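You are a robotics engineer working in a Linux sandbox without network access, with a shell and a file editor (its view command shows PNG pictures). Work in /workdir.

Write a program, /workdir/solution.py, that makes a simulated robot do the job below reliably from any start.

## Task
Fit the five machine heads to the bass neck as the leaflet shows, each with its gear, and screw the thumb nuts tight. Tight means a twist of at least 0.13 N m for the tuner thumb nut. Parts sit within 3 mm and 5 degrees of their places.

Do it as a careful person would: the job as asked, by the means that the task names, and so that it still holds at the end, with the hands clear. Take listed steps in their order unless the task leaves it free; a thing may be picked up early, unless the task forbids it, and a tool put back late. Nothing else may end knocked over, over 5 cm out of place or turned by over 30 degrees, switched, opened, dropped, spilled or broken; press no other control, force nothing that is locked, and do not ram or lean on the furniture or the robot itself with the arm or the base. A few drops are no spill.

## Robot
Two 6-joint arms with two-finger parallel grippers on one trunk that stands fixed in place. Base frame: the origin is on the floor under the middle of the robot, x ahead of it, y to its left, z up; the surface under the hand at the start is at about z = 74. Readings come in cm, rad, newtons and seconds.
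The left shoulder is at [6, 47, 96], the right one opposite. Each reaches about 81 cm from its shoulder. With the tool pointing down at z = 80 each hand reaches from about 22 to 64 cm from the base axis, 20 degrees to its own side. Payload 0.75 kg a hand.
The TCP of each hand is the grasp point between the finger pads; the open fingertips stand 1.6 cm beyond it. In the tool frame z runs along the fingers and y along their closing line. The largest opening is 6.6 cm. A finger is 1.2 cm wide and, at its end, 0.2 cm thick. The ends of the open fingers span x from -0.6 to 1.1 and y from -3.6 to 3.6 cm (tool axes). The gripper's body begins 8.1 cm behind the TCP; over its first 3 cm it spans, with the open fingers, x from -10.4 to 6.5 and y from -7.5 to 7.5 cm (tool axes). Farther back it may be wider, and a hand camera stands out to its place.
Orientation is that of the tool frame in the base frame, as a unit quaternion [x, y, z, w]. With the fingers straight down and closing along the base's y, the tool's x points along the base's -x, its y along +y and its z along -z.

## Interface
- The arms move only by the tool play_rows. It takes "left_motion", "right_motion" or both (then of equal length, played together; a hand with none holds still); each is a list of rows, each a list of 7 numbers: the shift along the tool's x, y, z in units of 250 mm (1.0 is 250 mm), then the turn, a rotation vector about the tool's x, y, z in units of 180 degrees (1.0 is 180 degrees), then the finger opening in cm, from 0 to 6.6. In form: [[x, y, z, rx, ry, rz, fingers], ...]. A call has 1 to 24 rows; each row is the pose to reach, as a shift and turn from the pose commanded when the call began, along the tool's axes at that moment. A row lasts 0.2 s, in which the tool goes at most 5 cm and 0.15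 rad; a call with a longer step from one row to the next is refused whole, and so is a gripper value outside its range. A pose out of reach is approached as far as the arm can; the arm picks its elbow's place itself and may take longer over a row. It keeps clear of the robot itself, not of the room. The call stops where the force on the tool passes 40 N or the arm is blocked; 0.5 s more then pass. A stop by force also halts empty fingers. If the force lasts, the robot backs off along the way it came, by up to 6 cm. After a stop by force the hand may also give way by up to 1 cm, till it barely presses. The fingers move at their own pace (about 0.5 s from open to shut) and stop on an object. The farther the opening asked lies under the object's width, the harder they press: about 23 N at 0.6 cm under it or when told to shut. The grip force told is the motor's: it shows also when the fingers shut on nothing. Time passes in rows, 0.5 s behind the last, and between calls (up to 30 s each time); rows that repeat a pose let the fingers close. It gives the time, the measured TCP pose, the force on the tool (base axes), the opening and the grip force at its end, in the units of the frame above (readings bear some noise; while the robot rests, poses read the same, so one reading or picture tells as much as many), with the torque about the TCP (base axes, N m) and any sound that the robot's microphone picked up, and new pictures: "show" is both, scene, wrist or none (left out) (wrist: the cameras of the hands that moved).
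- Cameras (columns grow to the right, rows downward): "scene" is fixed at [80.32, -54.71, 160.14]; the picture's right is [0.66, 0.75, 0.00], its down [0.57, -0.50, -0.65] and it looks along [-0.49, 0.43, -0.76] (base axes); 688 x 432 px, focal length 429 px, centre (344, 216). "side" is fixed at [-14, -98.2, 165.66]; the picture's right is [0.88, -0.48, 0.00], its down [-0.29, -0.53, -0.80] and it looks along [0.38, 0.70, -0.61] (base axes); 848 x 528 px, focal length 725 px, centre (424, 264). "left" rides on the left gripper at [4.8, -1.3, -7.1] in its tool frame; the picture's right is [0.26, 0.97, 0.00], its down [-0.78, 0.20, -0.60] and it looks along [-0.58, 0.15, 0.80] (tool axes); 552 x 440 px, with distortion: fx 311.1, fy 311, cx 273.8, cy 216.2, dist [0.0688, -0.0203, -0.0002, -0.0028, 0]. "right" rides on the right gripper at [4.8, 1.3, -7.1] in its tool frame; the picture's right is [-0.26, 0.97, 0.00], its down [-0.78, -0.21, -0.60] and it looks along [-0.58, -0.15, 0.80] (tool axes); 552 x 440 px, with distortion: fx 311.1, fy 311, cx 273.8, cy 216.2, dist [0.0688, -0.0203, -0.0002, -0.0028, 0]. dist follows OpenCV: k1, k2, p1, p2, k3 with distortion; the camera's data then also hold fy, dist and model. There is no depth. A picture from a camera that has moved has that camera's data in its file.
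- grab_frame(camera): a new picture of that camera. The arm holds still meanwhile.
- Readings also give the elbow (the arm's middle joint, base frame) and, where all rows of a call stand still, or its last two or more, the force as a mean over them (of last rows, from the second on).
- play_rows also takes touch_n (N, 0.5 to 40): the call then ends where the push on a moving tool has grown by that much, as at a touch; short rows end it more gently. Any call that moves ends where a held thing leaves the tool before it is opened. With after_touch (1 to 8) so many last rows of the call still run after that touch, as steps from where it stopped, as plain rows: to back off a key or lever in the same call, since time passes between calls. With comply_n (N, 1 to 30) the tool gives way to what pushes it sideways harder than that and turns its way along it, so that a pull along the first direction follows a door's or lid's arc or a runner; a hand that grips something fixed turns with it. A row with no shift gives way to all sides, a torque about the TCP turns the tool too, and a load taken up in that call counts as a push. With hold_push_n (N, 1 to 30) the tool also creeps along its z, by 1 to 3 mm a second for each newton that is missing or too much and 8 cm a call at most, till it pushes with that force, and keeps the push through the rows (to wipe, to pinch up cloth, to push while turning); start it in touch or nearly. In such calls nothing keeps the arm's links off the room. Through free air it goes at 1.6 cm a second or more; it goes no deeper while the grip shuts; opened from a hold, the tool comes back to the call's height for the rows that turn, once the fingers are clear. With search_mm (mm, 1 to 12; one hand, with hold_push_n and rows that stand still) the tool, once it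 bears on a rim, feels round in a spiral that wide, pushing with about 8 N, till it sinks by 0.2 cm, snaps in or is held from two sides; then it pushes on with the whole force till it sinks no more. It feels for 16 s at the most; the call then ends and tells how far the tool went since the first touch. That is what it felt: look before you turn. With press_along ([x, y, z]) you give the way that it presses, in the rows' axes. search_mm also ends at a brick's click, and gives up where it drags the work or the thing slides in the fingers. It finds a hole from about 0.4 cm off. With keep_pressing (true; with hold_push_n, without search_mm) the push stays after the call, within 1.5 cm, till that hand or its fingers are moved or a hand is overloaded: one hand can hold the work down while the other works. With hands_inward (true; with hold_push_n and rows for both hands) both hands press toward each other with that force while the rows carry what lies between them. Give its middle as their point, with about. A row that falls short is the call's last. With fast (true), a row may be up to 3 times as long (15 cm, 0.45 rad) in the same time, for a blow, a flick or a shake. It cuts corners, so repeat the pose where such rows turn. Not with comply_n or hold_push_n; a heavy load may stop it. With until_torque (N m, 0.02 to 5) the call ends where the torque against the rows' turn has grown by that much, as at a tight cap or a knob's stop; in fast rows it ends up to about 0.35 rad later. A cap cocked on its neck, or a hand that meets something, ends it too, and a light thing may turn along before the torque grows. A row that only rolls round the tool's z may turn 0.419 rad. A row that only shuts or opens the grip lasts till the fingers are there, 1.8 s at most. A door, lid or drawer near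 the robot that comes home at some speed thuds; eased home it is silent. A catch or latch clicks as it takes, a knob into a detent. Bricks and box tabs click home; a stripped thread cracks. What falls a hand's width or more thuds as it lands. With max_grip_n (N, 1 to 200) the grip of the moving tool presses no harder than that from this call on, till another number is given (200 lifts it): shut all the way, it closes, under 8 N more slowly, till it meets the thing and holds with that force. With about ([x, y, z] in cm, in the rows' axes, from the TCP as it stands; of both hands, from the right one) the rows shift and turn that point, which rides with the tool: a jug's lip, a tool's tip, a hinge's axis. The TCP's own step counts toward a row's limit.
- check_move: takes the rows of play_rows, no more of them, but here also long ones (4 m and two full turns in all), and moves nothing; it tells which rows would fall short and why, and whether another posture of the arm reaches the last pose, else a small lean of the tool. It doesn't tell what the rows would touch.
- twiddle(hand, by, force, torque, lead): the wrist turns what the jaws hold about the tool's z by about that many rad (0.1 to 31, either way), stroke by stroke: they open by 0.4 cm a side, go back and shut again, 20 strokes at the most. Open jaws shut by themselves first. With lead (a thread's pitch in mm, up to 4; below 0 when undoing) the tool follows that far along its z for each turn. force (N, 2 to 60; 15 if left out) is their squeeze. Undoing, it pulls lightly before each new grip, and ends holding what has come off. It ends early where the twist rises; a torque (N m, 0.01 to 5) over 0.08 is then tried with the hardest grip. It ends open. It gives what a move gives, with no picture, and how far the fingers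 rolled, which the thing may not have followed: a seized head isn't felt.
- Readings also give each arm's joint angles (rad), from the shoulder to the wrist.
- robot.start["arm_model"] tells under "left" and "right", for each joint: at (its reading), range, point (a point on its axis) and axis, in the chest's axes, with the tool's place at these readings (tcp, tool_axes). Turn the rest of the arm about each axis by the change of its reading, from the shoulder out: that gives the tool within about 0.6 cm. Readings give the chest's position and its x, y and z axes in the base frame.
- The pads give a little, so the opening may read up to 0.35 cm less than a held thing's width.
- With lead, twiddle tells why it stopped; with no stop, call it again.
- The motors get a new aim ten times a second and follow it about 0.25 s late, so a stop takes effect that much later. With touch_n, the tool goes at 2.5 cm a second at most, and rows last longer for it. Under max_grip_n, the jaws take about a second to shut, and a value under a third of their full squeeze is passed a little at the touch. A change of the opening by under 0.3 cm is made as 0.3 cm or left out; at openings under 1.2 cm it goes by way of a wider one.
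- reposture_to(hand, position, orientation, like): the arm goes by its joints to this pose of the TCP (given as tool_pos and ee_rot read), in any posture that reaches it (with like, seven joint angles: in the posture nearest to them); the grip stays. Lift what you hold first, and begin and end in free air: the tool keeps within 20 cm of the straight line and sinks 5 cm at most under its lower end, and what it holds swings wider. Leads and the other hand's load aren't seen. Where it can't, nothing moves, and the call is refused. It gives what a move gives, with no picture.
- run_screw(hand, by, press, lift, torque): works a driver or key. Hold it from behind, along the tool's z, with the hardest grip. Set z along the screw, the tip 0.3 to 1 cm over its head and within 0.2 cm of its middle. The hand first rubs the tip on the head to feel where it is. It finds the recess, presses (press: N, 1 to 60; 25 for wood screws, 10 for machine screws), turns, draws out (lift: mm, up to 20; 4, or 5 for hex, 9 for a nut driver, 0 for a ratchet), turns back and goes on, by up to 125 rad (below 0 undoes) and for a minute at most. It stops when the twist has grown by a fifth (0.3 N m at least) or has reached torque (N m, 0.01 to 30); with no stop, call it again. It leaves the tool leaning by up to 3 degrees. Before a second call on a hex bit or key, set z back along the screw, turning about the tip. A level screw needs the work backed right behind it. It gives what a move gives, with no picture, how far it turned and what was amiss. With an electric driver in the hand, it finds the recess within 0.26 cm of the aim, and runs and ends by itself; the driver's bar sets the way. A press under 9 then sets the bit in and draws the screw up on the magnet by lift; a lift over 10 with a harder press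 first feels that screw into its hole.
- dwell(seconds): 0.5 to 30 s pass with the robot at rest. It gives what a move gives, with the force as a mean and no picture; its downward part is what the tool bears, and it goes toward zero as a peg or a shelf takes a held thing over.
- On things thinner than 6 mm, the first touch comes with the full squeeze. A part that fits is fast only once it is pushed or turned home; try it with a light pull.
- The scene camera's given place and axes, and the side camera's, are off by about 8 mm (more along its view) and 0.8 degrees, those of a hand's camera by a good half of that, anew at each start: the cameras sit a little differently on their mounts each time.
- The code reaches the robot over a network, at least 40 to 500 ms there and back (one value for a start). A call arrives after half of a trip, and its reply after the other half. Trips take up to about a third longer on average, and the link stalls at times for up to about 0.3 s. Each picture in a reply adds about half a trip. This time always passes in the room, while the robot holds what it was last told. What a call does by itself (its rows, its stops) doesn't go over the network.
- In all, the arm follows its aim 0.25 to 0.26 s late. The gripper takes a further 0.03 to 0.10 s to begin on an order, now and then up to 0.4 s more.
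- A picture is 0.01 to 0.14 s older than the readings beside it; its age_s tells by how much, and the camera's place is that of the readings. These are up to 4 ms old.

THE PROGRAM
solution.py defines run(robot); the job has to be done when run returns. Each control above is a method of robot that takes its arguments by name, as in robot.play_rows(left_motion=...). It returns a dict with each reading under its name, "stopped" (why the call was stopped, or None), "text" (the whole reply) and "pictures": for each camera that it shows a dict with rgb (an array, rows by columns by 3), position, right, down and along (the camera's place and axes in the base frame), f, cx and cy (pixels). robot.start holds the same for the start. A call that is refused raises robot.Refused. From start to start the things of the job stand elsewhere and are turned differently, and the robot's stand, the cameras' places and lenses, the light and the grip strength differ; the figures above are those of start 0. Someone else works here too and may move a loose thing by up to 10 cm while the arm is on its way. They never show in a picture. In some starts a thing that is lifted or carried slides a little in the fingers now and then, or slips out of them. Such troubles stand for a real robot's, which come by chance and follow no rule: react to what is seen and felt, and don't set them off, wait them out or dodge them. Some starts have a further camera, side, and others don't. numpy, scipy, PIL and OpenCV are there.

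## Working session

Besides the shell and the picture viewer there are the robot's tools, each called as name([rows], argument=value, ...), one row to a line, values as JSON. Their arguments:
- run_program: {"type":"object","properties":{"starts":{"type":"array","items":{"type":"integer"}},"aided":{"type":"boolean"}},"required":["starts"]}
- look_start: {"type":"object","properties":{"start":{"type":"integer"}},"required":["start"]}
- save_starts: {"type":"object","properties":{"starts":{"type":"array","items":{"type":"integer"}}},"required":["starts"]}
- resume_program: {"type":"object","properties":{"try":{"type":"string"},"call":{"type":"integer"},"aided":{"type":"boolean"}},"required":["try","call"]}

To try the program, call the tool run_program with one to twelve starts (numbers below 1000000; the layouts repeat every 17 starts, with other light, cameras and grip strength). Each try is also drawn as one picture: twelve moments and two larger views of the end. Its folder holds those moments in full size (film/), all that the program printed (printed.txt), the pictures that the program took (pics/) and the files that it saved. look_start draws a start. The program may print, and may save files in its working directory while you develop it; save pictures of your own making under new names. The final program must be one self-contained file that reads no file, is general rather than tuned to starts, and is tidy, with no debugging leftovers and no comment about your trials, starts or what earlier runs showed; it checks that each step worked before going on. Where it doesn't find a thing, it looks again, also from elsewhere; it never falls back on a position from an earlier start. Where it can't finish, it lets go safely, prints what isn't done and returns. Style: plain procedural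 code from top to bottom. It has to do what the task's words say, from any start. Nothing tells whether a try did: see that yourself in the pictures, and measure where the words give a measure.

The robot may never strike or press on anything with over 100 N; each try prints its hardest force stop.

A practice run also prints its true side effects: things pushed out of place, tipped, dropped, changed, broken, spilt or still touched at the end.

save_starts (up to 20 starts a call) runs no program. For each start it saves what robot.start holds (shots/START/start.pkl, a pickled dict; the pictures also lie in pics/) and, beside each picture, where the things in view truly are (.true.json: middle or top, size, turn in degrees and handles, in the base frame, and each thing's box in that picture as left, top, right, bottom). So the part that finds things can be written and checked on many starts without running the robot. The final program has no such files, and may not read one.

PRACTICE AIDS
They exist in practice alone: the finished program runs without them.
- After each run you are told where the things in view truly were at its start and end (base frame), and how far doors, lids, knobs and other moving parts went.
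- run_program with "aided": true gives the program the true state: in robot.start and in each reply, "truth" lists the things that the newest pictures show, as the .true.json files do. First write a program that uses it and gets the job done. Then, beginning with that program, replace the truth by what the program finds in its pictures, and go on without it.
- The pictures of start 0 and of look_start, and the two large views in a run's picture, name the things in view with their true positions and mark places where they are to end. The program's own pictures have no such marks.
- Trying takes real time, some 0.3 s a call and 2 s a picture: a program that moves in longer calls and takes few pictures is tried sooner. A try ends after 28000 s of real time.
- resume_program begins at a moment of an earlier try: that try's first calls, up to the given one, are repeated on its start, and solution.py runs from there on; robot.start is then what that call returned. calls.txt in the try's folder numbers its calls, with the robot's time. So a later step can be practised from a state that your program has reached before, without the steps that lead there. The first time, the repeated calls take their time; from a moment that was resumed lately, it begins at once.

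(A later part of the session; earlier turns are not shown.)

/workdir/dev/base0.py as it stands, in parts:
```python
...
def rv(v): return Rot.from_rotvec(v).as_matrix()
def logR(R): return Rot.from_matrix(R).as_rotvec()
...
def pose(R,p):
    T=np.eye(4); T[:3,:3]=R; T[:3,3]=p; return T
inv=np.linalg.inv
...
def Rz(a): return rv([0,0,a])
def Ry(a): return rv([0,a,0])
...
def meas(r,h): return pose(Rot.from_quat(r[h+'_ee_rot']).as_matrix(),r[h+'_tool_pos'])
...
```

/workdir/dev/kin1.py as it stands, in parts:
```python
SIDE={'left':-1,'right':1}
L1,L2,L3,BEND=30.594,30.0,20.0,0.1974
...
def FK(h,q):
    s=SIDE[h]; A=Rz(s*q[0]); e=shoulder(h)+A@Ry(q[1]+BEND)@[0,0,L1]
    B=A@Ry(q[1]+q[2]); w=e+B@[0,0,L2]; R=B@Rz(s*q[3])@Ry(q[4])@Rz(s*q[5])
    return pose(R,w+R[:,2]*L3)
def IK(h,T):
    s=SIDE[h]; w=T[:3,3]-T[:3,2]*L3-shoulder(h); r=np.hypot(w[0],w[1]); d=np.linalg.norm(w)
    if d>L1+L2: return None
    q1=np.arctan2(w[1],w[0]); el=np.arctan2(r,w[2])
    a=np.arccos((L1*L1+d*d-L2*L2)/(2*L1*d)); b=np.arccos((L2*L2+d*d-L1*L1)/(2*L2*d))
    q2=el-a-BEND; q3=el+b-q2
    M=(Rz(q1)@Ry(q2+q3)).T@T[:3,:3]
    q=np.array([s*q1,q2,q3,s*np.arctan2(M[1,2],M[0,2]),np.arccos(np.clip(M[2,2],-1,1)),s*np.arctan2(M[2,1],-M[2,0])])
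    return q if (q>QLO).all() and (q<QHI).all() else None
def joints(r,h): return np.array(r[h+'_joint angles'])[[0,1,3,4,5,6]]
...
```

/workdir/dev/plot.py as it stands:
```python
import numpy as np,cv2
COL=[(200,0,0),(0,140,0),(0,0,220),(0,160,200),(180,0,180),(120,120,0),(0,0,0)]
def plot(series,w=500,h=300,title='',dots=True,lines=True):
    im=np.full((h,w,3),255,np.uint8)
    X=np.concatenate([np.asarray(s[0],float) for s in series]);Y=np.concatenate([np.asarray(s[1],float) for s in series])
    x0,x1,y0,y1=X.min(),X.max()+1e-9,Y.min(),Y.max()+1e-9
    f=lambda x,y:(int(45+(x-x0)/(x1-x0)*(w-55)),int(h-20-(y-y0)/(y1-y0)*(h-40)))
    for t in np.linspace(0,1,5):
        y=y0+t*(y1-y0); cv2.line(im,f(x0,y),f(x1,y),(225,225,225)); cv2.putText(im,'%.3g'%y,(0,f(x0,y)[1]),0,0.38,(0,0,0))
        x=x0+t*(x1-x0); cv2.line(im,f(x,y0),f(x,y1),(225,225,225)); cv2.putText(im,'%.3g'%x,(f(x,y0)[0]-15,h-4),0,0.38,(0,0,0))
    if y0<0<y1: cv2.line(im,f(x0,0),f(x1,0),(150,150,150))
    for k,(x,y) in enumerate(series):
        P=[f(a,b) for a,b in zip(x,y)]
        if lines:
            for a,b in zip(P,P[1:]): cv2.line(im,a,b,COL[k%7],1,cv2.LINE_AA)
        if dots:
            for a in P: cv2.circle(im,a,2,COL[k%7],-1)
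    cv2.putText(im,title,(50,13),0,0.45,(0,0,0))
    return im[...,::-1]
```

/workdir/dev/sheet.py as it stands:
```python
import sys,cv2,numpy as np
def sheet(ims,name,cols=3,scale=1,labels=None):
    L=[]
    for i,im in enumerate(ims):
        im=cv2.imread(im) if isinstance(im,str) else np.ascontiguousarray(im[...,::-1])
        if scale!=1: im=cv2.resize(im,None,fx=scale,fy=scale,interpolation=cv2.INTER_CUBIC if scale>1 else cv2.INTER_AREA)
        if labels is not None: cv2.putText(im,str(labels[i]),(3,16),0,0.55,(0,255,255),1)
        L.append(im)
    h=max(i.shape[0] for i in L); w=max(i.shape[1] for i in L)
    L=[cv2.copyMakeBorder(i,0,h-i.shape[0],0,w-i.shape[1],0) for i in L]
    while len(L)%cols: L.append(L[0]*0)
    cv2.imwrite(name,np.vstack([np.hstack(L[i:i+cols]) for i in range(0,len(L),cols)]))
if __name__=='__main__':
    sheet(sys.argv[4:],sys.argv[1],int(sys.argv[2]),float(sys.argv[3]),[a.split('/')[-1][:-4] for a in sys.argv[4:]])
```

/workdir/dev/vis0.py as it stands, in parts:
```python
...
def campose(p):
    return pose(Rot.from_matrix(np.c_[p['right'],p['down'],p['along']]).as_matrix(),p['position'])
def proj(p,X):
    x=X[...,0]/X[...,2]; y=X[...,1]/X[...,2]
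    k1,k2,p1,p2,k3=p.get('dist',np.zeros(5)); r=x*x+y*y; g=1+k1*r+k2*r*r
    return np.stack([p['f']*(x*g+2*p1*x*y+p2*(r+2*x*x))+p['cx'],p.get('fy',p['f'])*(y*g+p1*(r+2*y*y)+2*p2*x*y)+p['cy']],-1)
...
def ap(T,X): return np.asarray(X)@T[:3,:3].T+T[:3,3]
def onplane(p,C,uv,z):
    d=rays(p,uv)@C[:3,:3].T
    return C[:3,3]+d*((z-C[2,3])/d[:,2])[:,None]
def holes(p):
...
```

View /workdir/v/a.png

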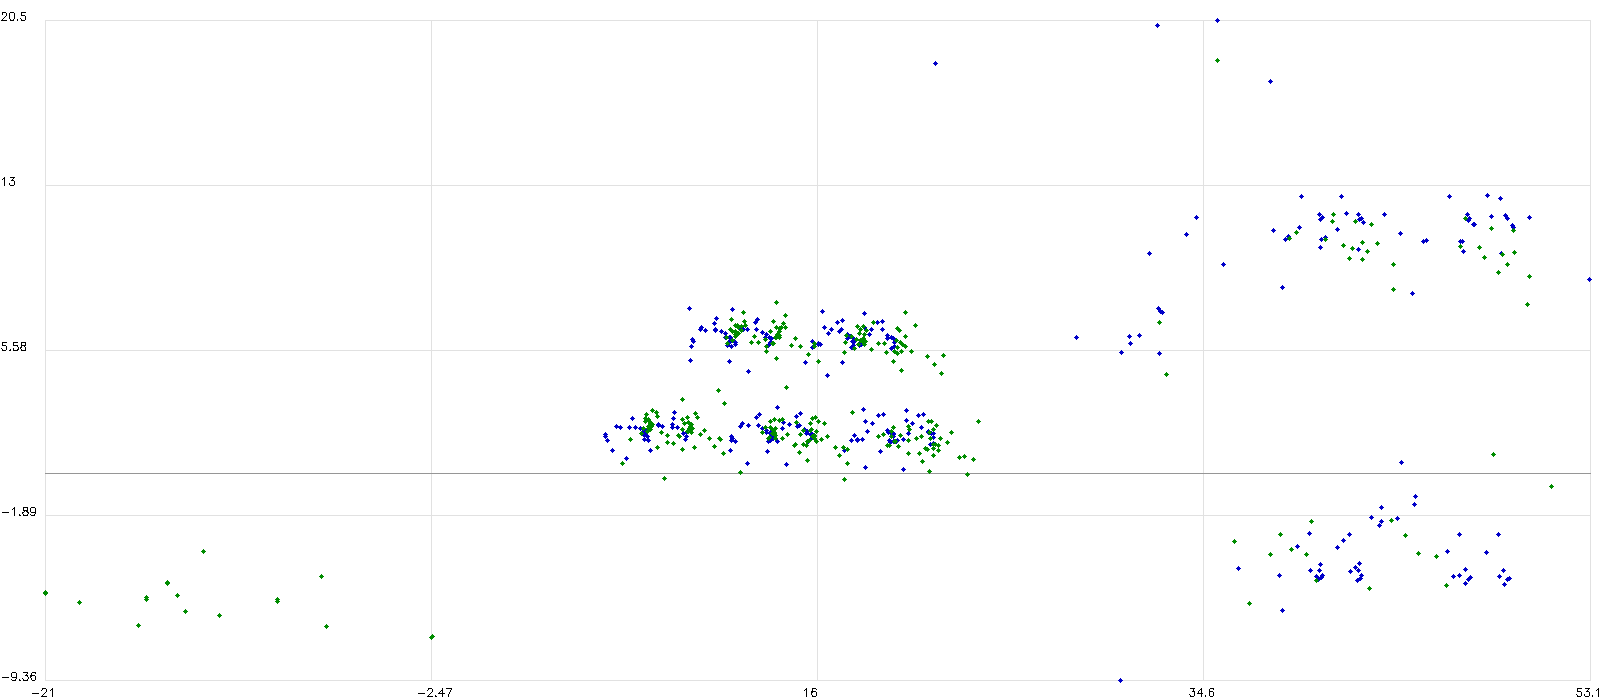

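```bash
cd /workdir; cat >> dev/vis0.py <<'EOF'
def sample(im,uv):
    return cv2.remap(im,uv[...,0].astype(np.float32),uv[...,1].astype(np.float32),cv2.INTER_LINEAR,borderMode=cv2.BORDER_REPLICATE)
def rim(p,C,c,r,half=3,n=24):
    """sub-pixel edge points of a dark hole in bright wood"""
    a=np.arange(n)*2*np.pi/n; d=np.c_[np.cos(a),np.sin(a),0*a]; t=np.c_[-np.sin(a),np.cos(a),0*a]
    Ci=inv(C); u=proj(p,ap(Ci,c+r*d)); tt=proj(p,ap(Ci,c+r*d+0.01*t))-u; nn=np.c_[tt[:,1],-tt[:,0]]; nn/=np.linalg.norm(nn,axis=1)[:,None]
    nn*=np.sign(((u-u.mean(0))*nn).sum(1))[:,None]
    s=np.arange(-half-1,half+1.01,0.25)
    if 'g' not in p: p['g']=p['rgb'][...,:2].astype(np.float32).mean(2)
    v=sample(p['g'],u[:,None]+s[None,:,None]*nn[:,None]); g=v[:,8:]-v[:,:-8]; s=s[4:-4]
    k=g.argmax(1); w=np.maximum(g-0.5*g.max(1)[:,None],0)*(abs(s[None]-s[k][:,None])<1.6); off=(w*s).sum(1)/(w.sum(1)+1e-9)
    ok=(g.max(1)>15)&(k>0)&(k<len(s)-1)&(v[np.arange(n),np.minimum(k+10,v.shape[1]-1)]>130)&(u>3).all(1)&(u<[548,436]).all(1)
    return d[ok],(u+off[:,None]*nn)[ok],nn[ok]
def step(C,x): return C@pose(rv(x[3:6]),x[:3])
EOF
cat > dev/ba.py <<'EOF'
exec(open('dev/vis0.py').read())
log=pickle.load(open('runs/007_start13/log.pkl','rb')); B=log[-1]['B']
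G=[]
for x,y,s,z in [(1.7,9.8,-1,79.1),(1.7,15.7,-1,79.1),(1.7,21.6,-1,79.1),(6.2,12.2,1,79.1),(6.2,18.2,1,79.1),(11.2,34.8,-1,79.1),(11.2,42,-1,79.1),(11.2,49.2,-1,79.1),(-4.6,42,-1,79.1),(-4.6,49.2,-1,79.1)]:
    G+=[[x,y,z,0.7],[x,y+s*1.9,z,0.25]]
G=np.array(G); G[:,:3]+=B
V=[]
for e in log:
    if e['tag']!='cal': continue
    p=e['pic']; C=campose(p); H=holes(p)
    if len(H)<4: continue
    X=onplane(p,C,H[:,:2],79.1); big=H[:,2]*ap(inv(C),X)[:,2]/p['f']>0.45
    best=(0,None)
    for i in np.where(big)[0]:
        for j in range(0,20,2):
            d=G[j,:3]-X[i]
            if np.linalg.norm(d)>2.9: continue
            D=np.linalg.norm((X+d)[:,None]-G[None,:,:3],axis=2)+9*(big[:,None]!=(G[:,3]>0.5)[None]); m=D.min(1)<0.9
            sc=(1-D.min(1)[m]**2).sum()
            if sc>best[0]: best=(sc,m,D.argmin(1))
    if best[0]<3: continue
    _,m,k=best
    for it in range(2):
        r=least_squares(lambda x:np.r_[(proj(p,ap(inv(step(C,x)),G[k[m],:3]))-H[m,:2]).ravel(),x[:3]*1,x[3:]*20],np.zeros(6),loss='soft_l1'); C1=step(C,r.x)
        D=np.linalg.norm(H[:,None,:2]-proj(p,ap(inv(C1),G[:,:3]))[None],axis=2); m=D.min(1)<10; k=D.argmin(1)
    ids=k[m]
    if (ids<10).sum()>=6 or m.sum()>=7: V.append(dict(e=e,p=p,C=C1,ids=ids,uv=H[m,:2]))
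print(len(V))
from scipy.sparse import lil_matrix
def solve(edges):
    global G
    def geo(x):
        g=G.copy(); g[:,:2]+=x[:40].reshape(20,2); g[10:16,2]+=x[40]; g[16:,2]+=x[41]; g[0:10:2,3]+=x[42]; g[1:10:2,3]+=x[43]; g[10::2,3]+=x[44]; g[11::2,3]+=x[45]; return g
    def one(v,g,x):
        Ci=inv(step(v['C'],x))
        if not edges: return (proj(v['p'],ap(Ci,g[v['ids'],:3]))-v['uv']).ravel()
        i,d,u,n=v['E']; return ((proj(v['p'],ap(Ci,g[i,:3]+g[i,3:]*d))-u)*n).sum(1)
    def f(x):
        g=geo(x); r=[one(v,g,x[47+6*k:53+6*k])+(x[46] if edges else 0) for k,v in enumerate(V)]
        return np.concatenate(r+[100*np.array([g[4,1]-g[0,1]-11.8 if SCALE is None else g[4,1]-g[0,1]-SCALE,g[:10,0].mean()-G[:10,0].mean(),g[:10,1].mean()-G[:10,1].mean(),(g[0,0]-g[4,0])]),x[:47]*0.1])
    x=np.zeros(47+6*len(V))
    for it in range(6):
        r=f(x); J=np.zeros((len(r),len(x)))
        for i in range(47): d=x.copy(); d[i]+=1e-5; J[:,i]=(f(d)-r)/1e-5
        a=np.r_[0,np.cumsum([len(one(v,G,np.zeros(6))) for v in V])]
        for i in range(6):
            d=x.copy(); d[47+i::6]+=1e-6; c=(f(d)-r)/1e-6
            for k in range(len(V)): J[a[k]:a[k+1],47+6*k+i]=c[a[k]:a[k+1]]
        w=1/(1+(r/(0.4 if edges else 1.5))**2); w[a[-1]:]=1
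        x-=np.linalg.solve(J.T@(J*w[:,None])+1e-6*np.eye(len(x)),J.T@(w*r))
    print('rms',np.median(abs(f(x))),'bias',x[46])
    G=geo(x)
    for k,v in enumerate(V): v['C']=step(v['C'],x[47+6*k:53+6*k])
SCALE=12.0
solve(False)
for it in range(3):
    for v in V:
        E=[(np.full(len(d),i),d,u,n) for i in v['ids'] for d,u,n in [rim(v['p'],v['C'],G[i,:3],G[i,3],2,32 if i%2==0 else 12)]]
        v['E']=[np.concatenate(a) for a in zip(*E)]
    solve(True)
print(G-np.r_[B,0])
pickle.dump((V,G,B),open('dev/ba.pkl','wb'))
EOF
time python3 dev/ba.py
```

```text
51
rms 0.07630439925688393 bias 0.0
rms 0.07834052783343065 bias -0.17491948783344866
rms 0.08113716746144758 bias -0.20985235337518407
rms 0.07963754388944816 bias -0.21128618868336344
[[ 1.763  9.879 79.1    0.77 ]
 [ 1.761  7.917 79.1    0.258]
 [ 1.764 15.877 79.1    0.77 ]
 [ 1.761 13.912 79.1    0.258]
 [ 1.763 21.879 79.1    0.77 ]
 [ 1.763 19.911 79.1    0.258]
 [ 6.104 11.95  79.1    0.77 ]
 [ 6.104 13.914 79.1    0.258]
 [ 6.108 17.948 79.1    0.77 ]
 [ 6.107 19.912 79.1    0.258]
 [11.2   34.8   78.587  0.804]
 [11.2   32.9   78.587  0.323]
 [12.224 43.236 78.587  0.804]
 [12.221 41.26  78.587  0.323]
 [12.233 50.713 78.587  0.804]
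 [12.237 48.739 78.587  0.323]
 [-4.436 43.309 79.112  0.804]
 [-4.441 41.339 79.112  0.323]
 [-4.404 50.772 79.112  0.804]
 [-4.406 48.802 79.112  0.323]]
real	0m9.645s
user	0m12.172s
sys	0m0.492s
```

```bash
cd /workdir; sed -i 's/^SCALE=12.0/SCALE=11.6/' dev/ba.py; python3 dev/ba.py | tail -20 | awk 'NR%2==1'; cat > dev/arm.py <<'EOF'
exec(open('dev/vis0.py').read())
V,G,B=pickle.load(open('dev/ba.pkl','rb'))
def jac(h,q):
    T=FK(h,q); J=np.zeros((6,6))
    for i in range(6):
        D=FK(h,q+1e-6*np.eye(6)[i]); J[:3,i]=(D[:3,3]-T[:3,3])/1e-6; J[3:,i]=logR(D[:3,:3]@T[:3,:3].T)/1e-6
    return J
for h in SIDE:
    W=[v for v in V if v['e']['cam']==h and (v['ids']<10).sum()>=7]
    X=np.array([inv(meas(v['e']['r'],h))@campose(v['p']) for v in W]); X0=pose(Rot.from_matrix(X[:,:3,:3]).mean().as_matrix(),X[:,:3,3].mean(0))
    print(h,len(W),X0[:3].round(4).tolist(),X[:,:3,3].std(0))
    for v in W:
        T=campose(v['p'])@inv(X0); q=IK(h,T); Tt=v['C']@inv(X0); qt=IK(h,Tt)
        print(q.round(2),'dp',(Tt[:3,3]-T[:3,3]).round(2),'dr tool',np.degrees(logR(T[:3,:3].T@Tt[:3,:3])).round(1),'world',np.degrees(logR(Tt[:3,:3]@T[:3,:3].T)).round(1))
EOF
python3 dev/arm.py | sed 's/  */ /g'
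```

```text
[[ 1.821 10.06  79.1    0.744]
 [ 1.822 15.858 79.1    0.744]
 [ 1.821 21.66  79.1    0.744]
 [ 6.018 12.062 79.1    0.744]
 [ 6.022 17.86  79.1    0.744]
 [11.2   34.8   78.603  0.777]
 [11.933 42.304 78.603  0.777]
 [11.942 49.529 78.603  0.777]
 [-4.161 42.39  79.104  0.777]
 [-4.126 49.603 79.104  0.777]
left 21 [[0.2565, -0.7759, -0.5764, 4.8787], [0.9665, 0.206, 0.1529, -1.3002], [0.0001, -0.5963, 0.8028, -7.257]] [0.058 0.068 0.031]
[ 0.87 0.63 1.43 -0.72 1.09 -1.49] dp [-0.36 0.81 -0.29] dr tool [2.2 0.3 0.9] world [2.2 0.7 0.6]
[0.53 0.63 1.25 0.44 1.17 2.02] dp [ 0.3 1.47 -0.57] dr tool [-1.3 -2.2 0.9] world [ 2. 0.9 -1.6]
[ 0.92 0.49 1.4 -0.77 1.28 -1.53] dp [-0.34 0.73 -0.26] dr tool [2.5 0.5 0.9] world [2.4 0.6 1. ]
[ 0.48 0.4 1.72 0.25 0.75 -2.67] dp [-0.83 0.84 -0.45] dr tool [ 1.9 -2.3 1.2] world [ 1.8 2.1 -1.6]
[ 0.88 0.77 0.89 -0.5 1.72 -1.28] dp [-0.41 0.34 -0.15] dr tool [2.2 0.7 0.4] world [1.8 1.4 0.7]
[ 0.81 0.74 1.26 -0.58 1.17 -1.18] dp [-0.36 0.42 -0.34] dr tool [1.9 0.8 0.8] world [1.9 1.1 0.4]
[ 0.93 0.38 1.73 -0.95 0.83 -2. ] dp [ 0.08 1.41 -0.22] dr tool [ 2.4 -0.8 1.1] world [ 2.6 -0.2 1. ]
[ 0.88 0.58 1.46 -0.33 1.24 0.03] dp [ 0.51 -0.04 -0.1 ] dr tool [-0.3 1.3 0.8] world [ 1.3 0.6 -0.4]
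[ 0.76 0.86 0.95 -0.23 1.7 -0.45] dp [ 0.17 -0.08 -0.13] dr tool [0.5 1.6 0.4] world [ 1.3 1.1 -0. ]
[ 1.03 0.56 1.63 -0.89 0.87 -2.78] dp [0.56 1.63 0.31] dr tool [ 1.8 -1.9 1. ] world [ 2.5 -1.1 0.7]
[ 0.61 0.62 1.24 -0.06 1.35 -1.43] dp [-0.5 0.26 -0.06] dr tool [2.4 0.5 0.7] world [ 1.6 1.9 -0.6]
[ 0.82 0.43 1.92 -1.22 0.38 -1.57] dp [ 0.27 1.32 -0.5 ] dr tool [ 2.2 -0.2 1.2] world [ 2.3 -0.5 0.6]
[ 0.77 0.69 1.12 -0.08 1.59 0.03] dp [ 0.59 0.04 -0.12] dr tool [-0.5 1.3 0.5] world [ 1.2 0.7 -0.5]
[ 0.8 0.55 1.41 -0.24 1.38 -0.35] dp [ 0.25 -0.03 -0.14] dr tool [0.3 1.5 0.7] world [ 1.4 1. -0.3]
[0.59 0.19 2.01 0.58 0.44 1.72] dp [ 0.24 1.08 -0.66] dr tool [-1.4 -1. 1.4] world [ 1.5 0.7 -1.6]
[ 0.94 0.36 1.66 -0.22 0.95 1.58] dp [1.17 0.95 0.14] dr tool [-1.3 -1.2 1. ] world [ 1.9 -0.4 -0.5]
[ 0.74 0.58 1.33 -0.08 0.87 2.54] dp [ 0.37 1.61 -0.3 ] dr tool [-0.1 -2.5 1.1] world [ 2.6 0.4 -0.5]
[ 0.55 0.51 1.43 0.28 1.34 -0.3 ] dp [ 0.43 -0.02 -0.03] dr tool [0.2 1.7 0.7] world [ 0.8 1.2 -1.2]
[ 0.84 0.47 1.57 -0.46 1.16 -0.42] dp [ 0.12 0.04 -0.2 ] dr tool [0.5 1.4 0.8] world [ 1.5 0.8 -0.1]
[0.48 0.48 1.4 0.57 0.99 1.85] dp [ 0.3 1.29 -0.8 ] dr tool [-1.5 -1.8 0.9] world [ 1.8 0.9 -1.5]
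[ 0.98 0.74 0.98 -0.55 1.83 -0.31] dp [ 0.18 -0.01 -0.24] dr tool [0.1 1.4 0.1] world [1.2 0.4 0.5]
right 25 [[-0.2551, -0.776, -0.5769, 4.8206], [0.9669, -0.2048, -0.152, 1.3151], [-0.0002, -0.5966, 0.8025, -6.9685]] [0.089 0.136 0.044]Traceback (most recent call last):
  File "/workdir/dev/arm.py", line 14, in <module>
    print(q.round(2),'dp',(Tt[:3,3]-T[:3,3]).round(2),'dr tool',np.degrees(logR(T[:3,:3].T@Tt[:3,:3])).round(1),'world',np.degrees(logR(Tt[:3,:3]@T[:3,:3].T)).round(1))
          ^^^^^^^
AttributeError: 'NoneType' object has no attribute 'round'
```

```bash
cd /workdir; sed -i 's/return q if (q>QLO).all() and (q<QHI).all() else None/return q if free or ((q>QLO).all() and (q<QHI).all()) else None/; s/def IK(h,T):/def IK(h,T,free=False):/' dev/kin1.py; cat > dev/arm.py <<'EOF'
exec(open('dev/vis0.py').read())
for s in range(0,17,3):
    st=pickle.load(open(f'shots/{s}/start.pkl','rb'))
    print(s,[(inv(meas(st,h))@campose(st['pictures'][h]))[:3,3].round(2) for h in SIDE],[np.degrees(logR((inv(meas(st,h))@campose(st['pictures'][h]))[:3,:3])).round(1) for h in SIDE])
V,G,B=pickle.load(open('dev/ba.pkl','rb'))
st=pickle.load(open(f'shots/13/start.pkl','rb'))
def grav(h,q):
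    s=SIDE[h]; A=Rz(s*q[0]); e=A@Ry(q[1]+BEND)@[0,0,L1]; Bm=A@Ry(q[1]+q[2]); w=e+Bm@[0,0,L2]; Cm=Bm@Rz(s*q[3]); R=Cm@Ry(q[4])@Rz(s*q[5])
    m=[(0.8,e*0.7),(0.9,e+(w-e)*0.6),(0.9,w+R@[-0.5,0,8])]
    tq=lambda a,p,k:sum(mm*np.cross(c-p,[0,0,-9.8])@a for mm,c in m[k:])/100
    return np.array([0,tq(A[:,1],0*e,0),tq(A[:,1],e,1),tq(s*Bm[:,2],w,2),tq(Cm[:,1],w,2),0])
for h in SIDE:
    W=[v for v in V if v['e']['cam']==h and (v['ids']<10).sum()>=7]
    X0=inv(meas(st,h))@campose(st['pictures'][h])
    Q=[IK(h,campose(v['p'])@inv(X0),True) for v in W]
    D=[np.sign(IK(h,v['e']['cmd'][h],True)-q) for v,q in zip(W,Q)]
    def res(x,use):
        x=x*use; r=[]
        for v,q,d in zip(W,Q,D):
            C=step(np.eye(4),x[12:18])@pose(np.eye(3),-G[2,:3])@step(step(FK(h,q+x[:6]+x[18:24]*grav(h,q)+x[24:30]*d),x[30:36])@X0,x[6:12])
            Ct=pose(np.eye(3),-G[2,:3])@v['C']
            E=Ct@inv(C); r+=[*(E[:3,3]*10),*np.degrees(logR(E[:3,:3]))*2]
        return np.r_[r,x*0.05]
    for name,idx in (('mount+world',list(range(6,15))),('offsets',list(range(0,15))),('+worldrot',list(range(0,18))),('+grav',list(range(0,15))+list(range(18,24))),('+grav+rot',list(range(0,24))),('+backlash',list(range(0,30)))):
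        use=np.zeros(36); use[idx]=1
        r=least_squares(res,np.zeros(36),args=(use,)); e=r.fun[:-36].reshape(-1,6)
        print(h,name,'rms mm',e[:,:3].std(0).round(2),'deg',(e[:,3:].std(0)/2).round(2))
        if name in('offsets','+grav','+backlash'): x=r.x; print('   off',np.degrees(x[:6]).round(2),'mount',x[6:9].round(2),np.degrees(x[9:12]).round(2),'world',x[12:15].round(2),np.degrees(x[15:18]).round(2),'grav',np.degrees(x[18:24]).round(2),'bl',np.degrees(x[24:30]).round(2))
EOF
python3 dev/arm.py | sed 's/  */ /g'
```

```text
0 [array([ 4.78, -1.33, -7.2 ]), array([ 4.93, 1.35, -7.07])] [array([-31.2, -24.1, 72.4]), array([-25.7, -33.5, 100.8])]
3 [array([ 4.86, -1.2 , -7.25]), array([ 4.66, 1.21, -7.12])] [array([-31.2, -23.9, 72.5]), array([-25.7, -33.5, 100.9])]
6 [array([ 4.73, -1.27, -7.25]), array([ 4.91, 1.19, -7.05])] [array([-31.1, -24. , 72.5]), array([-25.7, -33.4, 100.9])]
9 [array([ 4.75, -1.22, -7.21]), array([ 4.63, 1.1 , -6.81])] [array([-31.2, -24.1, 72.5]), array([-25.7, -33.4, 100.8])]
12 [array([ 4.76, -1.34, -7.22]), array([ 4.91, 1.31, -7.08])] [array([-31. , -24. , 72.4]), array([-25.6, -33.4, 100.8])]
15 [array([ 4.72, -1.25, -7.22]), array([ 4.9 , 1.2 , -7.08])] [array([-31. , -23.9, 72.5]), array([-25.5, -33.4, 100.8])]
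left mount+world rms mm [2.31 1.85 1.9 ] deg [0.28 0.82 0.76]
left offsets rms mm [0.1 0.17 0.21] deg [0.1 0.1 0.04]
 off [ 0.41 0.24 -0.25 -0.93 2.03 5.18] mount [-0.04 0.57 0.22] [-0.4 -3.76 3.84] world [ 0.68 0.45 -0.18] [-60.29 -15.77 -6.27] grav [ 43.7 -39.61 56.39 31.34 1.06 43.59] bl [ -2.02 -28.97 -21.13 3.65 -58.17 -6.62]
left +worldrot rms mm [0.09 0.14 0.18] deg [0.09 0.1 0.03]
left +grav rms mm [0.1 0.17 0.21] deg [0.1 0.1 0.04]
 off [ 0.41 0.29 -0.28 -0.93 2.01 5.2 ] mount [-0.04 0.56 0.24] [-0.39 -3.77 3.85] world [ 0.68 0.45 -0.14] [ 4.14 96.24 42.75] grav [-0. -0. 0.01 0.07 0.01 0. ] bl [ 29.51 142.81 108. 22.5 223.46 25.64]
left +grav+rot rms mm [0.1 0.12 0.17] deg [0.1 0.09 0.04]
left +backlash rms mm [0.1 0.1 0.16] deg [0.1 0.09 0.04]
 off [-0.42 -0.23 -0.08 -1.02 2.1 5.15] mount [-0.04 0.59 0.17] [-0.43 -3.77 3.92] world [ 0.12 -0.11 -0.54] [ 0.03 0.32 -0.71] grav [ 0. 0.01 -0.04 -0.2 -0.27 0. ] bl [-0.01 -0.01 -0.01 -0. -0. -0. ]Traceback (most recent call last):
  File "/workdir/dev/arm.py", line 16, in <module>
    D=[np.sign(IK(h,v['e']['cmd'][h],True)-q) for v,q in zip(W,Q)]
               ~~~~~~~~~~~~~~~~~~~~~~~~~~~^~
TypeError: unsupported operand type(s) for -: 'float' and 'NoneType'
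```

```bash
cd /workdir; python3 -c "
exec(open('dev/vis0.py').read())
log=pickle.load(open('runs/007_start13/log.pkl','rb'))
for h in SIDE:
  for e in [e for e in log if e.get('cam')==h][-13:-3]:
    M=meas(e['r'],h); X=inv(M)@campose(e['pic']); F=FK(h,joints(e['r'],h))
    print(h,e['tag'],X[:3,3],np.degrees(logR(X[:3,:3])).round(2),'fk-meas',(F[:3,3]-M[:3,3]).round(2),'fkcam',(inv(F)@campose(e['pic']))[:3,3].round(2),e['pic']['age_s'])
print(e['rr']['text'],e['rr'].keys())
st=pickle.load(open('shots/9/start.pkl','rb'));print(FK('right',joints(st,'right'))[:3,3],st['right_tool_pos'],st['arm_model']['right']['tcp'],st['pictures']['right']['position'])
"| sed 's/  */ /g'
```

```text
left cal [ 4.873 -1.406 -7.235] [-31.13 -24.01 72.36] fk-meas [ 0.07 -0.02 -0.02] fkcam [ 4.93 -1.44 -7.24] 0.131
left cal [ 4.888 -1.277 -7.21 ] [-31.26 -23.9 72.72] fk-meas [-0. -0. -0.09] fkcam [ 4.92 -1.26 -7.28] 0.103
left cal [ 5.023 -1.204 -7.306] [-31.04 -23.86 72.47] fk-meas [-0.02 -0.01 -0.12] fkcam [ 5.07 -1.23 -7.41] 0.114
left cal [ 4.98 -1.328 -7.219] [-31.24 -23.94 72.78] fk-meas [ 0.03 0.07 -0.08] fkcam [ 5. -1.34 -7.32] 0.115
left cal [ 4.99 -1.331 -7.22 ] [-30.98 -24.05 72.18] fk-meas [ 0.04 -0.03 0. ] fkcam [ 5.05 -1.3 -7.21] 0.121
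left cal [ 4.914 -1.279 -7.281] [-31.15 -23.98 72.35] fk-meas [ 0.01 0. -0.01] fkcam [ 4.92 -1.29 -7.28] 0.133
left finger [ 5.011 -1.299 -7.153] [-31.07 -24.05 72.49] fk-meas [-0.01 -0.04 0. ] fkcam [ 5. -1.27 -7.15] 0.111
left finger [ 5.009 -1.279 -7.154] [-31.06 -24.06 72.47] fk-meas [-0.03 -0.01 -0.04] fkcam [ 5.01 -1.28 -7.19] 0.13
left finger [ 4.984 -1.301 -7.155] [-31.12 -23.98 72.43] fk-meas [-0. -0.07 -0.09] fkcam [ 5.04 -1.24 -7.22] 0.113
left finger [ 4.985 -1.295 -7.157] [-31.02 -23.96 72.45] fk-meas [ 0. -0.03 -0.08] fkcam [ 5.04 -1.27 -7.22] 0.105
right cal [ 4.704 1.333 -7.037] [-25.7 -33.07 100.57] fk-meas [ 0.02 0.05 -0.1 ] fkcam [ 4.75 1.38 -7.13] 0.123
right cal [ 4.805 1.408 -7.035] [-25.33 -33.69 100.7 ] fk-meas [ 0.03 0.03 -0.01] fkcam [ 4.82 1.38 -7.04] 0.119
right cal [ 4.957 1.318 -6.943] [-25.83 -33.2 100.88] fk-meas [ 0.01 0.04 -0.09] fkcam [ 4.99 1.33 -7.04] 0.128
right cal [ 4.801 1.379 -6.977] [-25.74 -33.39 100.7 ] fk-meas [0.05 0.04 0.01] fkcam [ 4.82 1.34 -6.99] 0.11
right cal [ 4.919 1.145 -6.985] [-25.72 -33.19 100.68] fk-meas [ 0.03 0.06 -0. ] fkcam [ 4.91 1.19 -7.02] 0.111
right cal [ 4.764 1.434 -7.083] [-25.48 -33.47 100.87] fk-meas [ 0.04 -0.02 -0. ] fkcam [ 4.79 1.44 -7.05] 0.102
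right finger [ 4.706 1.405 -7.114] [-25.58 -33.46 100.73] fk-meas [ 0.06 -0.01 -0.04] fkcam [ 4.77 1.42 -7.12] 0.13
right finger [ 4.697 1.405 -7.145] [-25.61 -33.31 100.77] fk-meas [ 0.07 -0.01 -0.03] fkcam [ 4.78 1.43 -7.13] 0.106
right finger [ 4.69 1.438 -7.128] [-25.59 -33.39 100.79] fk-meas [ 0.04 0.02 -0.06] fkcam [ 4.76 1.44 -7.16] 0.118
right finger [ 4.682 1.422 -7.135] [-25.66 -33.34 100.79] fk-meas [ 0.04 -0.01 -0.04] fkcam [ 4.74 1.45 -7.14] 0.114
taken dict_keys(['stopped', 'text', 'taken', 'truth'])
[ 32.593 -13.557 105.141] [32.59, -13.62, 105.19] [32.6, -13.62, 9.19] [ 28.05 -12.42 112.04]
```

```bash
cd /workdir; python3 -c "
exec(open('dev/vis0.py').read())
log=pickle.load(open('runs/007_start13/log.pkl','rb'))
for h in SIDE:
  E=[e for e in log if e.get('cam')==h]
  A=np.vstack([np.c_[meas(e['r'],h)[:3,:3],np.eye(3)] for e in E]); b=np.concatenate([e['pic']['position']-e['r'][h+'_tool_pos'] for e in E])
  x=np.linalg.lstsq(A,b)[0]; print(x,(A@x-b).reshape(-1,3).std(0))
  R=np.array([meas(e['r'],h)[:3,:3].T@campose(e['pic'])[:3,:3] for e in E]); Rm=Rot.from_matrix(R).mean(); print(Rm.as_matrix().round(4), np.degrees((Rot.from_matrix(R)*Rm.inv()).as_rotvec()).std(0))
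  d=[]
  for e in E:
    M=meas(e['r'],h); q=IK(h,M,True)
    if q is not None: d.append((q-joints(e['r'],h))*1000)
  print(np.mean(d,0),np.std(d,0))
for s in range(17):
    st=pickle.load(open(f'shots/{s}/start.pkl','rb'))
    m=st['arm_model']['left']; P=np.array(m['point']); print(np.linalg.norm(P[3]-P[1]).round(2),np.linalg.norm(P[5]-P[3]).round(2),np.linalg.norm(m['tcp']-P[5]).round(2),end=' | ')
"| sed 's/  */ /g'
```

```text
[ 4.829 -1.281 -7.055 -0.104 -0.023 0.188] [0.028 0.028 0.037]
[[ 0.257 -0.776 -0.577]
 [ 0.967 0.206 0.153]
 [ 0.001 -0.597 0.803]] [0.129 0.111 0.18 ]
[-0.12 -2.09 1.624 -0.011 0.019 0.767] [0.673 0.992 1.406 1.046 1.446 1.149]
[ 4.793 1.277 -7.045 0.111 0.126 0.031] [0.031 0.039 0.037]
[[-0.256 -0.776 -0.577]
 [ 0.967 -0.205 -0.152]
 [-0. -0.597 0.802]] [0.164 0.13 0.138]
[ 0.072 -2.611 3.211 0.059 -0.496 0.588] [0.697 1.693 3.061 1.545 2.047 1.632]
30.58 30.0 19.98 | 30.59 30.0 19.97 | 30.58 30.0 19.98 | 30.58 30.0 19.98 | 30.59 29.99 19.97 | 30.59 30.0 19.98 | 30.59 30.0 19.98 | 30.59 30.0 19.98 | 30.58 30.01 19.97 | 30.59 30.0 19.97 | 30.59 30.0 19.97 | 30.59 30.0 19.97 | 30.58 30.0 19.97 | 30.59 30.0 19.97 | 30.58 30.0 19.98 | 30.59 30.0 19.97 | 30.58 29.99 19.97 | 
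```

```bash
cd /workdir; cat > dev/ba2.py <<'EOF'
exec(open('dev/vis0.py').read())
log=pickle.load(open('runs/007_start13/log.pkl','rb')); B=log[-1]['B']
V,G,B=pickle.load(open('dev/ba.pkl','rb'))
RM={h:Rot.from_matrix([[-s*0.2563,-0.776,-0.5766],[0.9666,-s*0.2056,-s*0.1527],[0,-0.5966,0.8026]]).as_matrix() for h,s in SIDE.items()}
XM={h:pose(RM[h],[4.8,1.3*s,-7.05]) for h,s in SIDE.items()}
cc={}
for h in SIDE: cc[h]=np.mean([e['pic']['position']-ap(meas(e['r'],h),XM[h][:3,3]) for e in log if e.get('cam')==h],0)
def toolread(e):
    h=e['cam']; C=campose(e['pic']); C[:3,3]-=cc[h]; return C@inv(XM[h])
def cam(v,x):
    h=v['h']; y=x[:11] if h=='left' else x[11:22]
    return step(FK(h,v['q']+np.r_[y[:5],0])@v['D']@XM[h],y[5:11])
def geo(x):
    g=G.copy(); z=x[22:]
    g[:10,:3]=ap(step(np.eye(4),z[:6]),G[:10,:3]-G[2,:3])+G[2,:3]; g[10:16,:3]+=z[6:9]; g[16:,:3]+=z[9:12]
    g[0:10:2,3]+=z[12]; g[1:10:2,3]+=z[13]; g[10::2,3]+=z[14]; g[11::2,3]+=z[15]; g[10:,1]+=z[16]*(G[10:,1]-G[12,1])
    return g
G=[]
for x,y,s,z in [(1.8,10.06,-1,79.1),(1.8,15.86,-1,79.1),(1.8,21.66,-1,79.1),(6.0,12.06,1,79.1),(6.0,17.86,1,79.1),(11.93,35.1,-1,78.6),(11.93,42.3,-1,78.6),(11.93,49.5,-1,78.6),(-4.15,42.4,-1,79.1),(-4.15,49.6,-1,79.1)]:
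    G+=[[x,y,z,0.74],[x,y+s*1.9,z,0.25]]
G=np.array(G); G[:,:3]+=B
def prep(e):
    T=toolread(e); h=e['cam']; q=joints(e['r'],h); return dict(h=h,q=q,D=inv(FK(h,q))@T,p=e['pic'],e=e)
for v in V: v.update(prep(v['e']))
x=np.zeros(40)
def f(x): g=geo(x); return np.concatenate([(proj(v['p'],ap(inv(cam(v,x)),g[v['ids'],:3]))-v['uv']).ravel() for v in V]+[x*0.01])
r=least_squares(f,x,loss='soft_l1'); x=r.x; print(np.median(abs(r.fun)))
V=[prep(e) for e in log if e['tag']=='cal']
for it in range(2):
    g=geo(x)
    for v in V:
        C=cam(v,x); H=holes(v['p']); U=proj(v['p'],ap(inv(C),g[:,:3])); D=np.linalg.norm(H[:,None,:2]-U[None],axis=2) if len(H) else np.full((1,20),99)
        ids=np.where(D.min(0)<(6 if it==0 else 3))[0]
        E=[(np.full(len(d),i),d,u,n) for i in ids for d,u,n in [rim(v['p'],C,g[i,:3],g[i,3],3-it,32 if i%2==0 else 12)]]
        v['E']=[np.concatenate(a) for a in zip(*E)]
    W=[v for v in V if len(v['E'])]
    def f(x):
        g=geo(x); return np.concatenate([((proj(v['p'],ap(inv(cam(v,x)),g[v['E'][0],:3]+g[v['E'][0],3:]*v['E'][1]))-v['E'][2])*v['E'][3]).sum(1)+x[39] for v in W]+[x*0.01])
    r=least_squares(f,x,loss='soft_l1',f_scale=0.3); x=r.x; print(len(W),np.median(abs(r.fun)),x[39])
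print(geo(x)[::2]-np.r_[B,0],geo(x)[1::2,3]); print(np.degrees(x[25:28]))
for y in (x[:11],x[11:22]): print(np.degrees(y[:5]),y[5:8],np.degrees(y[8:]))
pickle.dump([(v['h'],v['p'],cam(v,x),FK(v['h'],v['q']+np.r_[x[11*(v['h']=='right'):][:5],0])@v['D'],v['e']['tag'],v['e']['r'][v['h']+'_width']) for v in [prep(e) for e in log[:-1]]],open('dev/cal13.pkl','wb'))
EOF
time python3 dev/ba2.py
```

```text
0.198584140188089
68 0.19450639309545076 -0.2671527876547913
68 0.1937722298323183 -0.2601692062886636
[[ 1.541  9.862 79.317  0.747]
 [ 1.52  15.662 79.32   0.747]
 [ 1.499 21.462 79.323  0.747]
 [ 5.734 11.877 79.327  0.747]
 [ 5.713 17.677 79.33   0.747]
 [11.514 34.912 78.812  0.782]
 [11.514 42.123 78.812  0.782]
 [11.514 49.334 78.812  0.782]
 [-4.521 42.039 78.812  0.782]
 [-4.521 49.25  78.812  0.782]] [0.252 0.252 0.252 0.252 0.252 0.317 0.317 0.317 0.317 0.317]
[ 0.029 -0.122  0.209]
[ 0.042 -0.039 -0.249 -0.992  2.081] [-0.438  0.626  0.237] [-0.308 -0.684 -0.166]
[-1.179 -0.404  0.33   3.52   1.099] [ 0.665 -0.179  0.289] [-0.121 -0.891  1.149]
real	0m15.673s
user	0m19.090s
sys	0m0.540s
```

```bash
cd /workdir; python3 -c "
exec(open('dev/vis0.py').read())
L=[]
for s in (0,3,4,6,7,9,10,12,14,15,16,11):
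    p=pickle.load(open(f'shots/{s}/start.pkl','rb'))['pictures']['left']
    im=cv2.GaussianBlur(p['rgb'].astype(np.float32),(0,0),0.8)+8
    a=np.log(im[...,0]/im[...,1]); b=np.log(im[...,2]/im[...,1]); v=im.max(2)
    m=v>60
    H=np.histogram2d(b[m],a[m],[110,160],[[-0.7,0.4],[-0.6,1.0]])[0]
    H=np.clip(np.log1p(H)*32,0,255).astype(np.uint8); H=cv2.applyColorMap(cv2.resize(H,None,fx=2,fy=2,interpolation=0),cv2.COLORMAP_INFERNO)
    cv2.line(H,(120,0),(120,220),(0,255,0)); cv2.line(H,(0,140),(320,140),(0,255,0))
    L+=[cv2.resize(p['rgb'],(276,220),interpolation=cv2.INTER_AREA),H[...,::-1]]
sheet([np.hstack(L[i:i+2]) for i in range(0,len(L),2)],'v/a.png',3)
"
```

```text
(no output)
```

View /workdir/v/a.png

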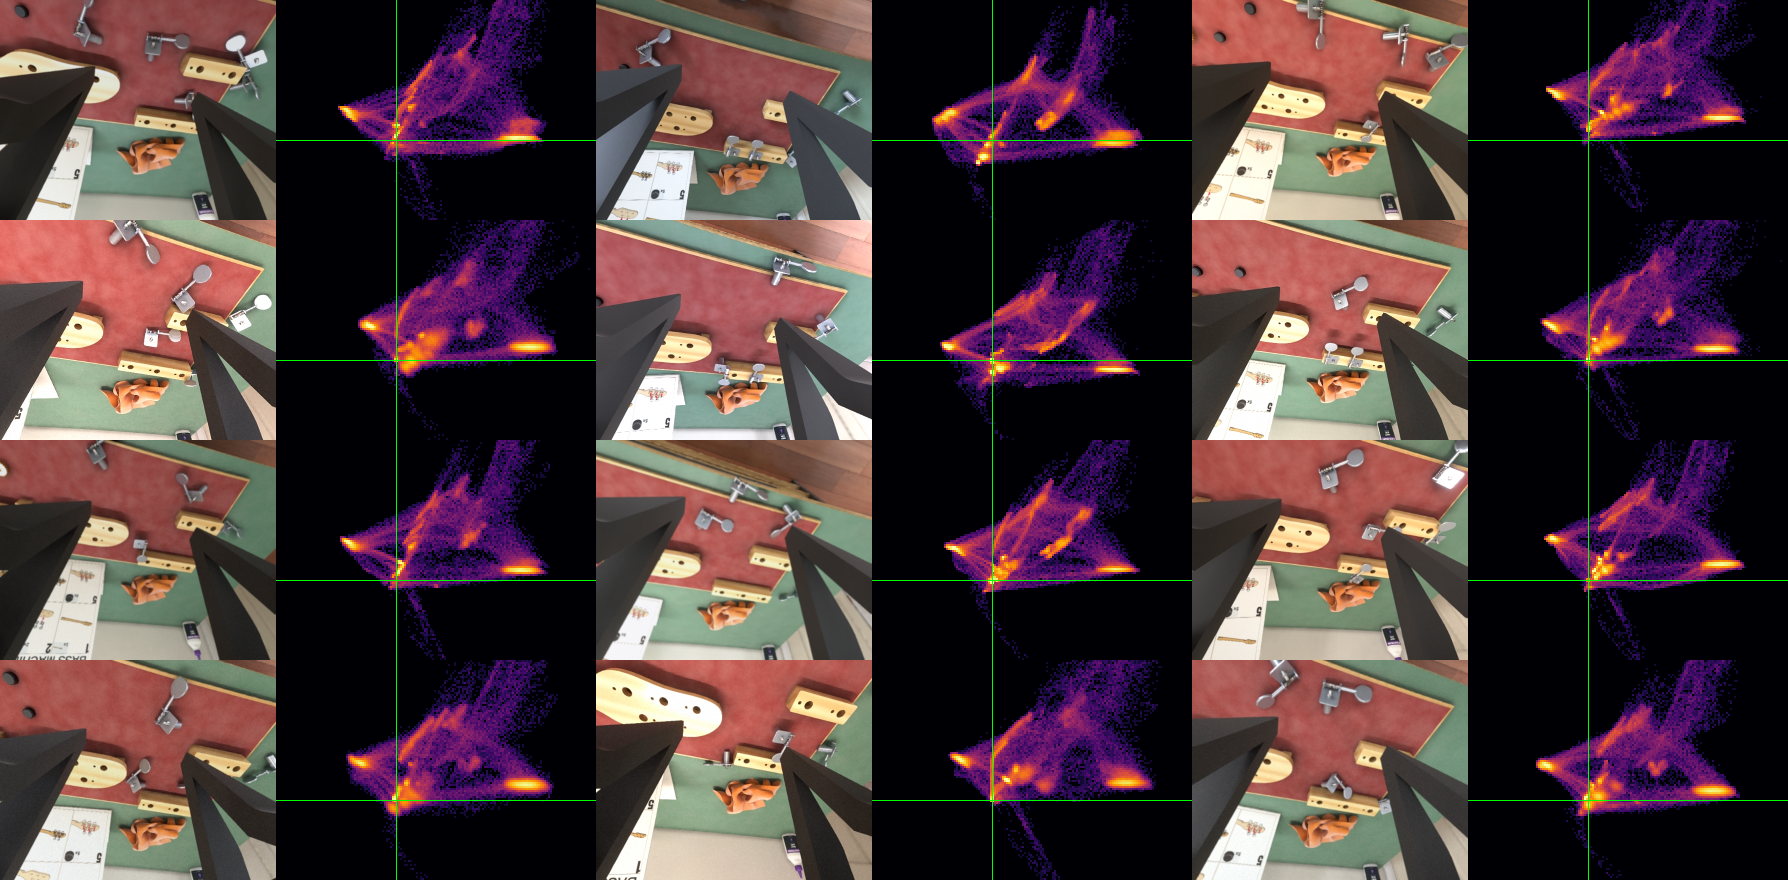

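```bash
cd /workdir; python3 -c "
exec(open('dev/vis0.py').read())
def jac(h,q):
    T=FK(h,q); J=np.zeros((6,6))
    for i in range(6):
        D=FK(h,q+1e-6*np.eye(6)[i]); J[:3,i]=(D[:3,3]-T[:3,3])/1e-6/100; J[3:,i]=logR(D[:3,:3]@T[:3,:3].T)/1e-6
    return J
c,q0,out=pickle.load(open('runs/005_start0/out.pkl','rb'))
E=np.array([joints(r,'left')-q for t,q,r in out]); W=np.array([r['left_contact_force']+r['left_moment'] for t,q,r in out])
J=jac('left',q0); tau=W@J
A=np.c_[E,np.ones(len(E))]
print('tau ~ e'); x=np.linalg.lstsq(A,tau)[0]; print(x.T.round(1), (A@x-tau).std(0))
print('W ~ e'); x=np.linalg.lstsq(A,W)[0]; print(x.T.round(1), (A@x-W).std(0))
print('JinvT'); print(inv(J).T.round(2))
print('J'); print(J.round(2))
log=pickle.load(open('runs/007_start13/log.pkl','rb'))
for h in SIDE:
  o=[e for e in log if e['tag']=='cal' and e['cam']==h]
  E=np.array([joints(e['r'],h)-IK(h,e['cmd'][h],True) for e in o]); W=np.array([e['r'][h+'_contact_force']+e['r'][h+'_moment'] for e in o])
  tau=np.array([w@jac(h,joints(e['r'],h)) for w,e in zip(W,o)])
  print(h,'e mean',E.mean(0)*1000,'std',E.std(0)*1000,'tau std',tau.std(0),'corr',[round(np.corrcoef(E[:,i],tau[:,i])[0,1],2) for i in range(6)]); print((E[::4]*1000).round().T)
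"| sed 's/  */ /g'
```

```text
tau ~ e
[[ 38.4 -25.3 18. -0.9 57.8 2. 0. ]
 [ 32.1 22. 128.5 -38.8 175.8 7.1 0.3]
 [ 60.2 -121.8 190. -71.8 381.3 8.4 0.9]
 [ 9.9 -2.9 -13.1 19.2 -12.7 8.3 -0.1]
 [ 36.1 -126.6 107.1 -42.6 260.8 4.5 0.6]
 [ 3.1 -0. 0.5 1.7 -0.8 8.4 -0. ]] [0.311 0.6 1.176 0.134 0.785 0.054]
W ~ e
[[ -209.6 484.4 -452.8 185.8 -1073.9 -24.5 -2.5]
 [ 87. -398.8 388.7 -186.3 883.4 -6.3 2.5]
 [ -36.5 -140.8 -163.3 48.2 -134.6 -4.9 -0.2]
 [ -1.5 2.5 -0.2 -3.8 -3.2 0.1 0. ]
 [ -3.5 0.5 -1.6 11.6 -2.1 4.4 -0.1]
 [ 3.7 -0.8 0.6 3. 0.2 8.8 -0. ]] [3.37 2.878 0.779 0.066 0.078 0.055]
JinvT
[[-1.17 3.4 -6.33 -0.26 3.1 -0.57]
 [-1.4 -2.84 5.29 -0.34 -2.14 -1.82]
 [ 0. -0.93 -1.67 0.01 2.55 0.49]
 [ 0.27 0.54 -1.01 -0.68 1.01 0.62]
 [-0.22 0.71 -1.11 0.58 1.22 -0.12]
 [-0.08 -0.17 0.31 0.21 -0.31 0.85]]
J
[[-0.35 -0.06 -0.19 -0.12 -0.15 0. ]
 [-0.36 0.05 0.16 -0.16 0.13 0. ]
 [ 0. -0.5 -0.25 0.04 0.05 0. ]
 [-0. 0.64 0.64 -0.75 0.6 0.3 ]
 [-0. 0.77 0.77 0.63 0.78 -0. ]
 [-1. -0. -0. 0.21 -0.19 0.96]]
left e mean [ 0.433 10.573 -6.62 4.024 3.837 -4.712] std [ 5.764 12.788 10.834 7.684 5.992 8.322] tau std [0.939 0.821 3.002 0.286 2.102 0.12 ] corr [np.float64(-0.02), np.float64(-0.05), np.float64(0.82), np.float64(0.15), np.float64(-0.23), np.float64(0.78)]
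[[ -4. 12. 4. 6. 5. -1. 4. 7. 7.]
 [ -2. 4. 23. -3. 0. -7. 21. -2. -0.]
 [ 5. 5. -7. 8. -3. 5. -18. -13. 2.]
 [ 5. 25. 6. -6. -2. -3. 6. 4. -6.]
 [ 6. -6. 6. -5. 5. 8. 14. 7. 8.]
 [ 7. -20. -9. 7. -9. -8. 3. -9. -4.]]
right e mean [ 1.654 17.926 -19.139 -0.856 10.955 0.902] std [ 5.754 13.853 21.648 7.027 15.283 7.753] tau std [1.172 0.926 2.885 0.208 2.547 0.103] corr [np.float64(0.18), np.float64(0.18), np.float64(-0.01), np.float64(0.57), np.float64(0.45), np.float64(0.49)]
[[ -4. -6. 7. -5. -0. -5. -6. -1. -6.]
 [ 49. 40. -4. 3. 9. 6. 1. 12. 26.]
 [-103. -75. 12. -5. -11. -8. -7. -23. -53.]
 [ 1. 3. -11. 2. 13. -4. -11. 2. 3.]
 [ 63. 45. -5. 13. 19. 9. 20. 20. 42.]
 [ 5. -3. 7. -13. -10. -4. -1. 11. -1.]]
```

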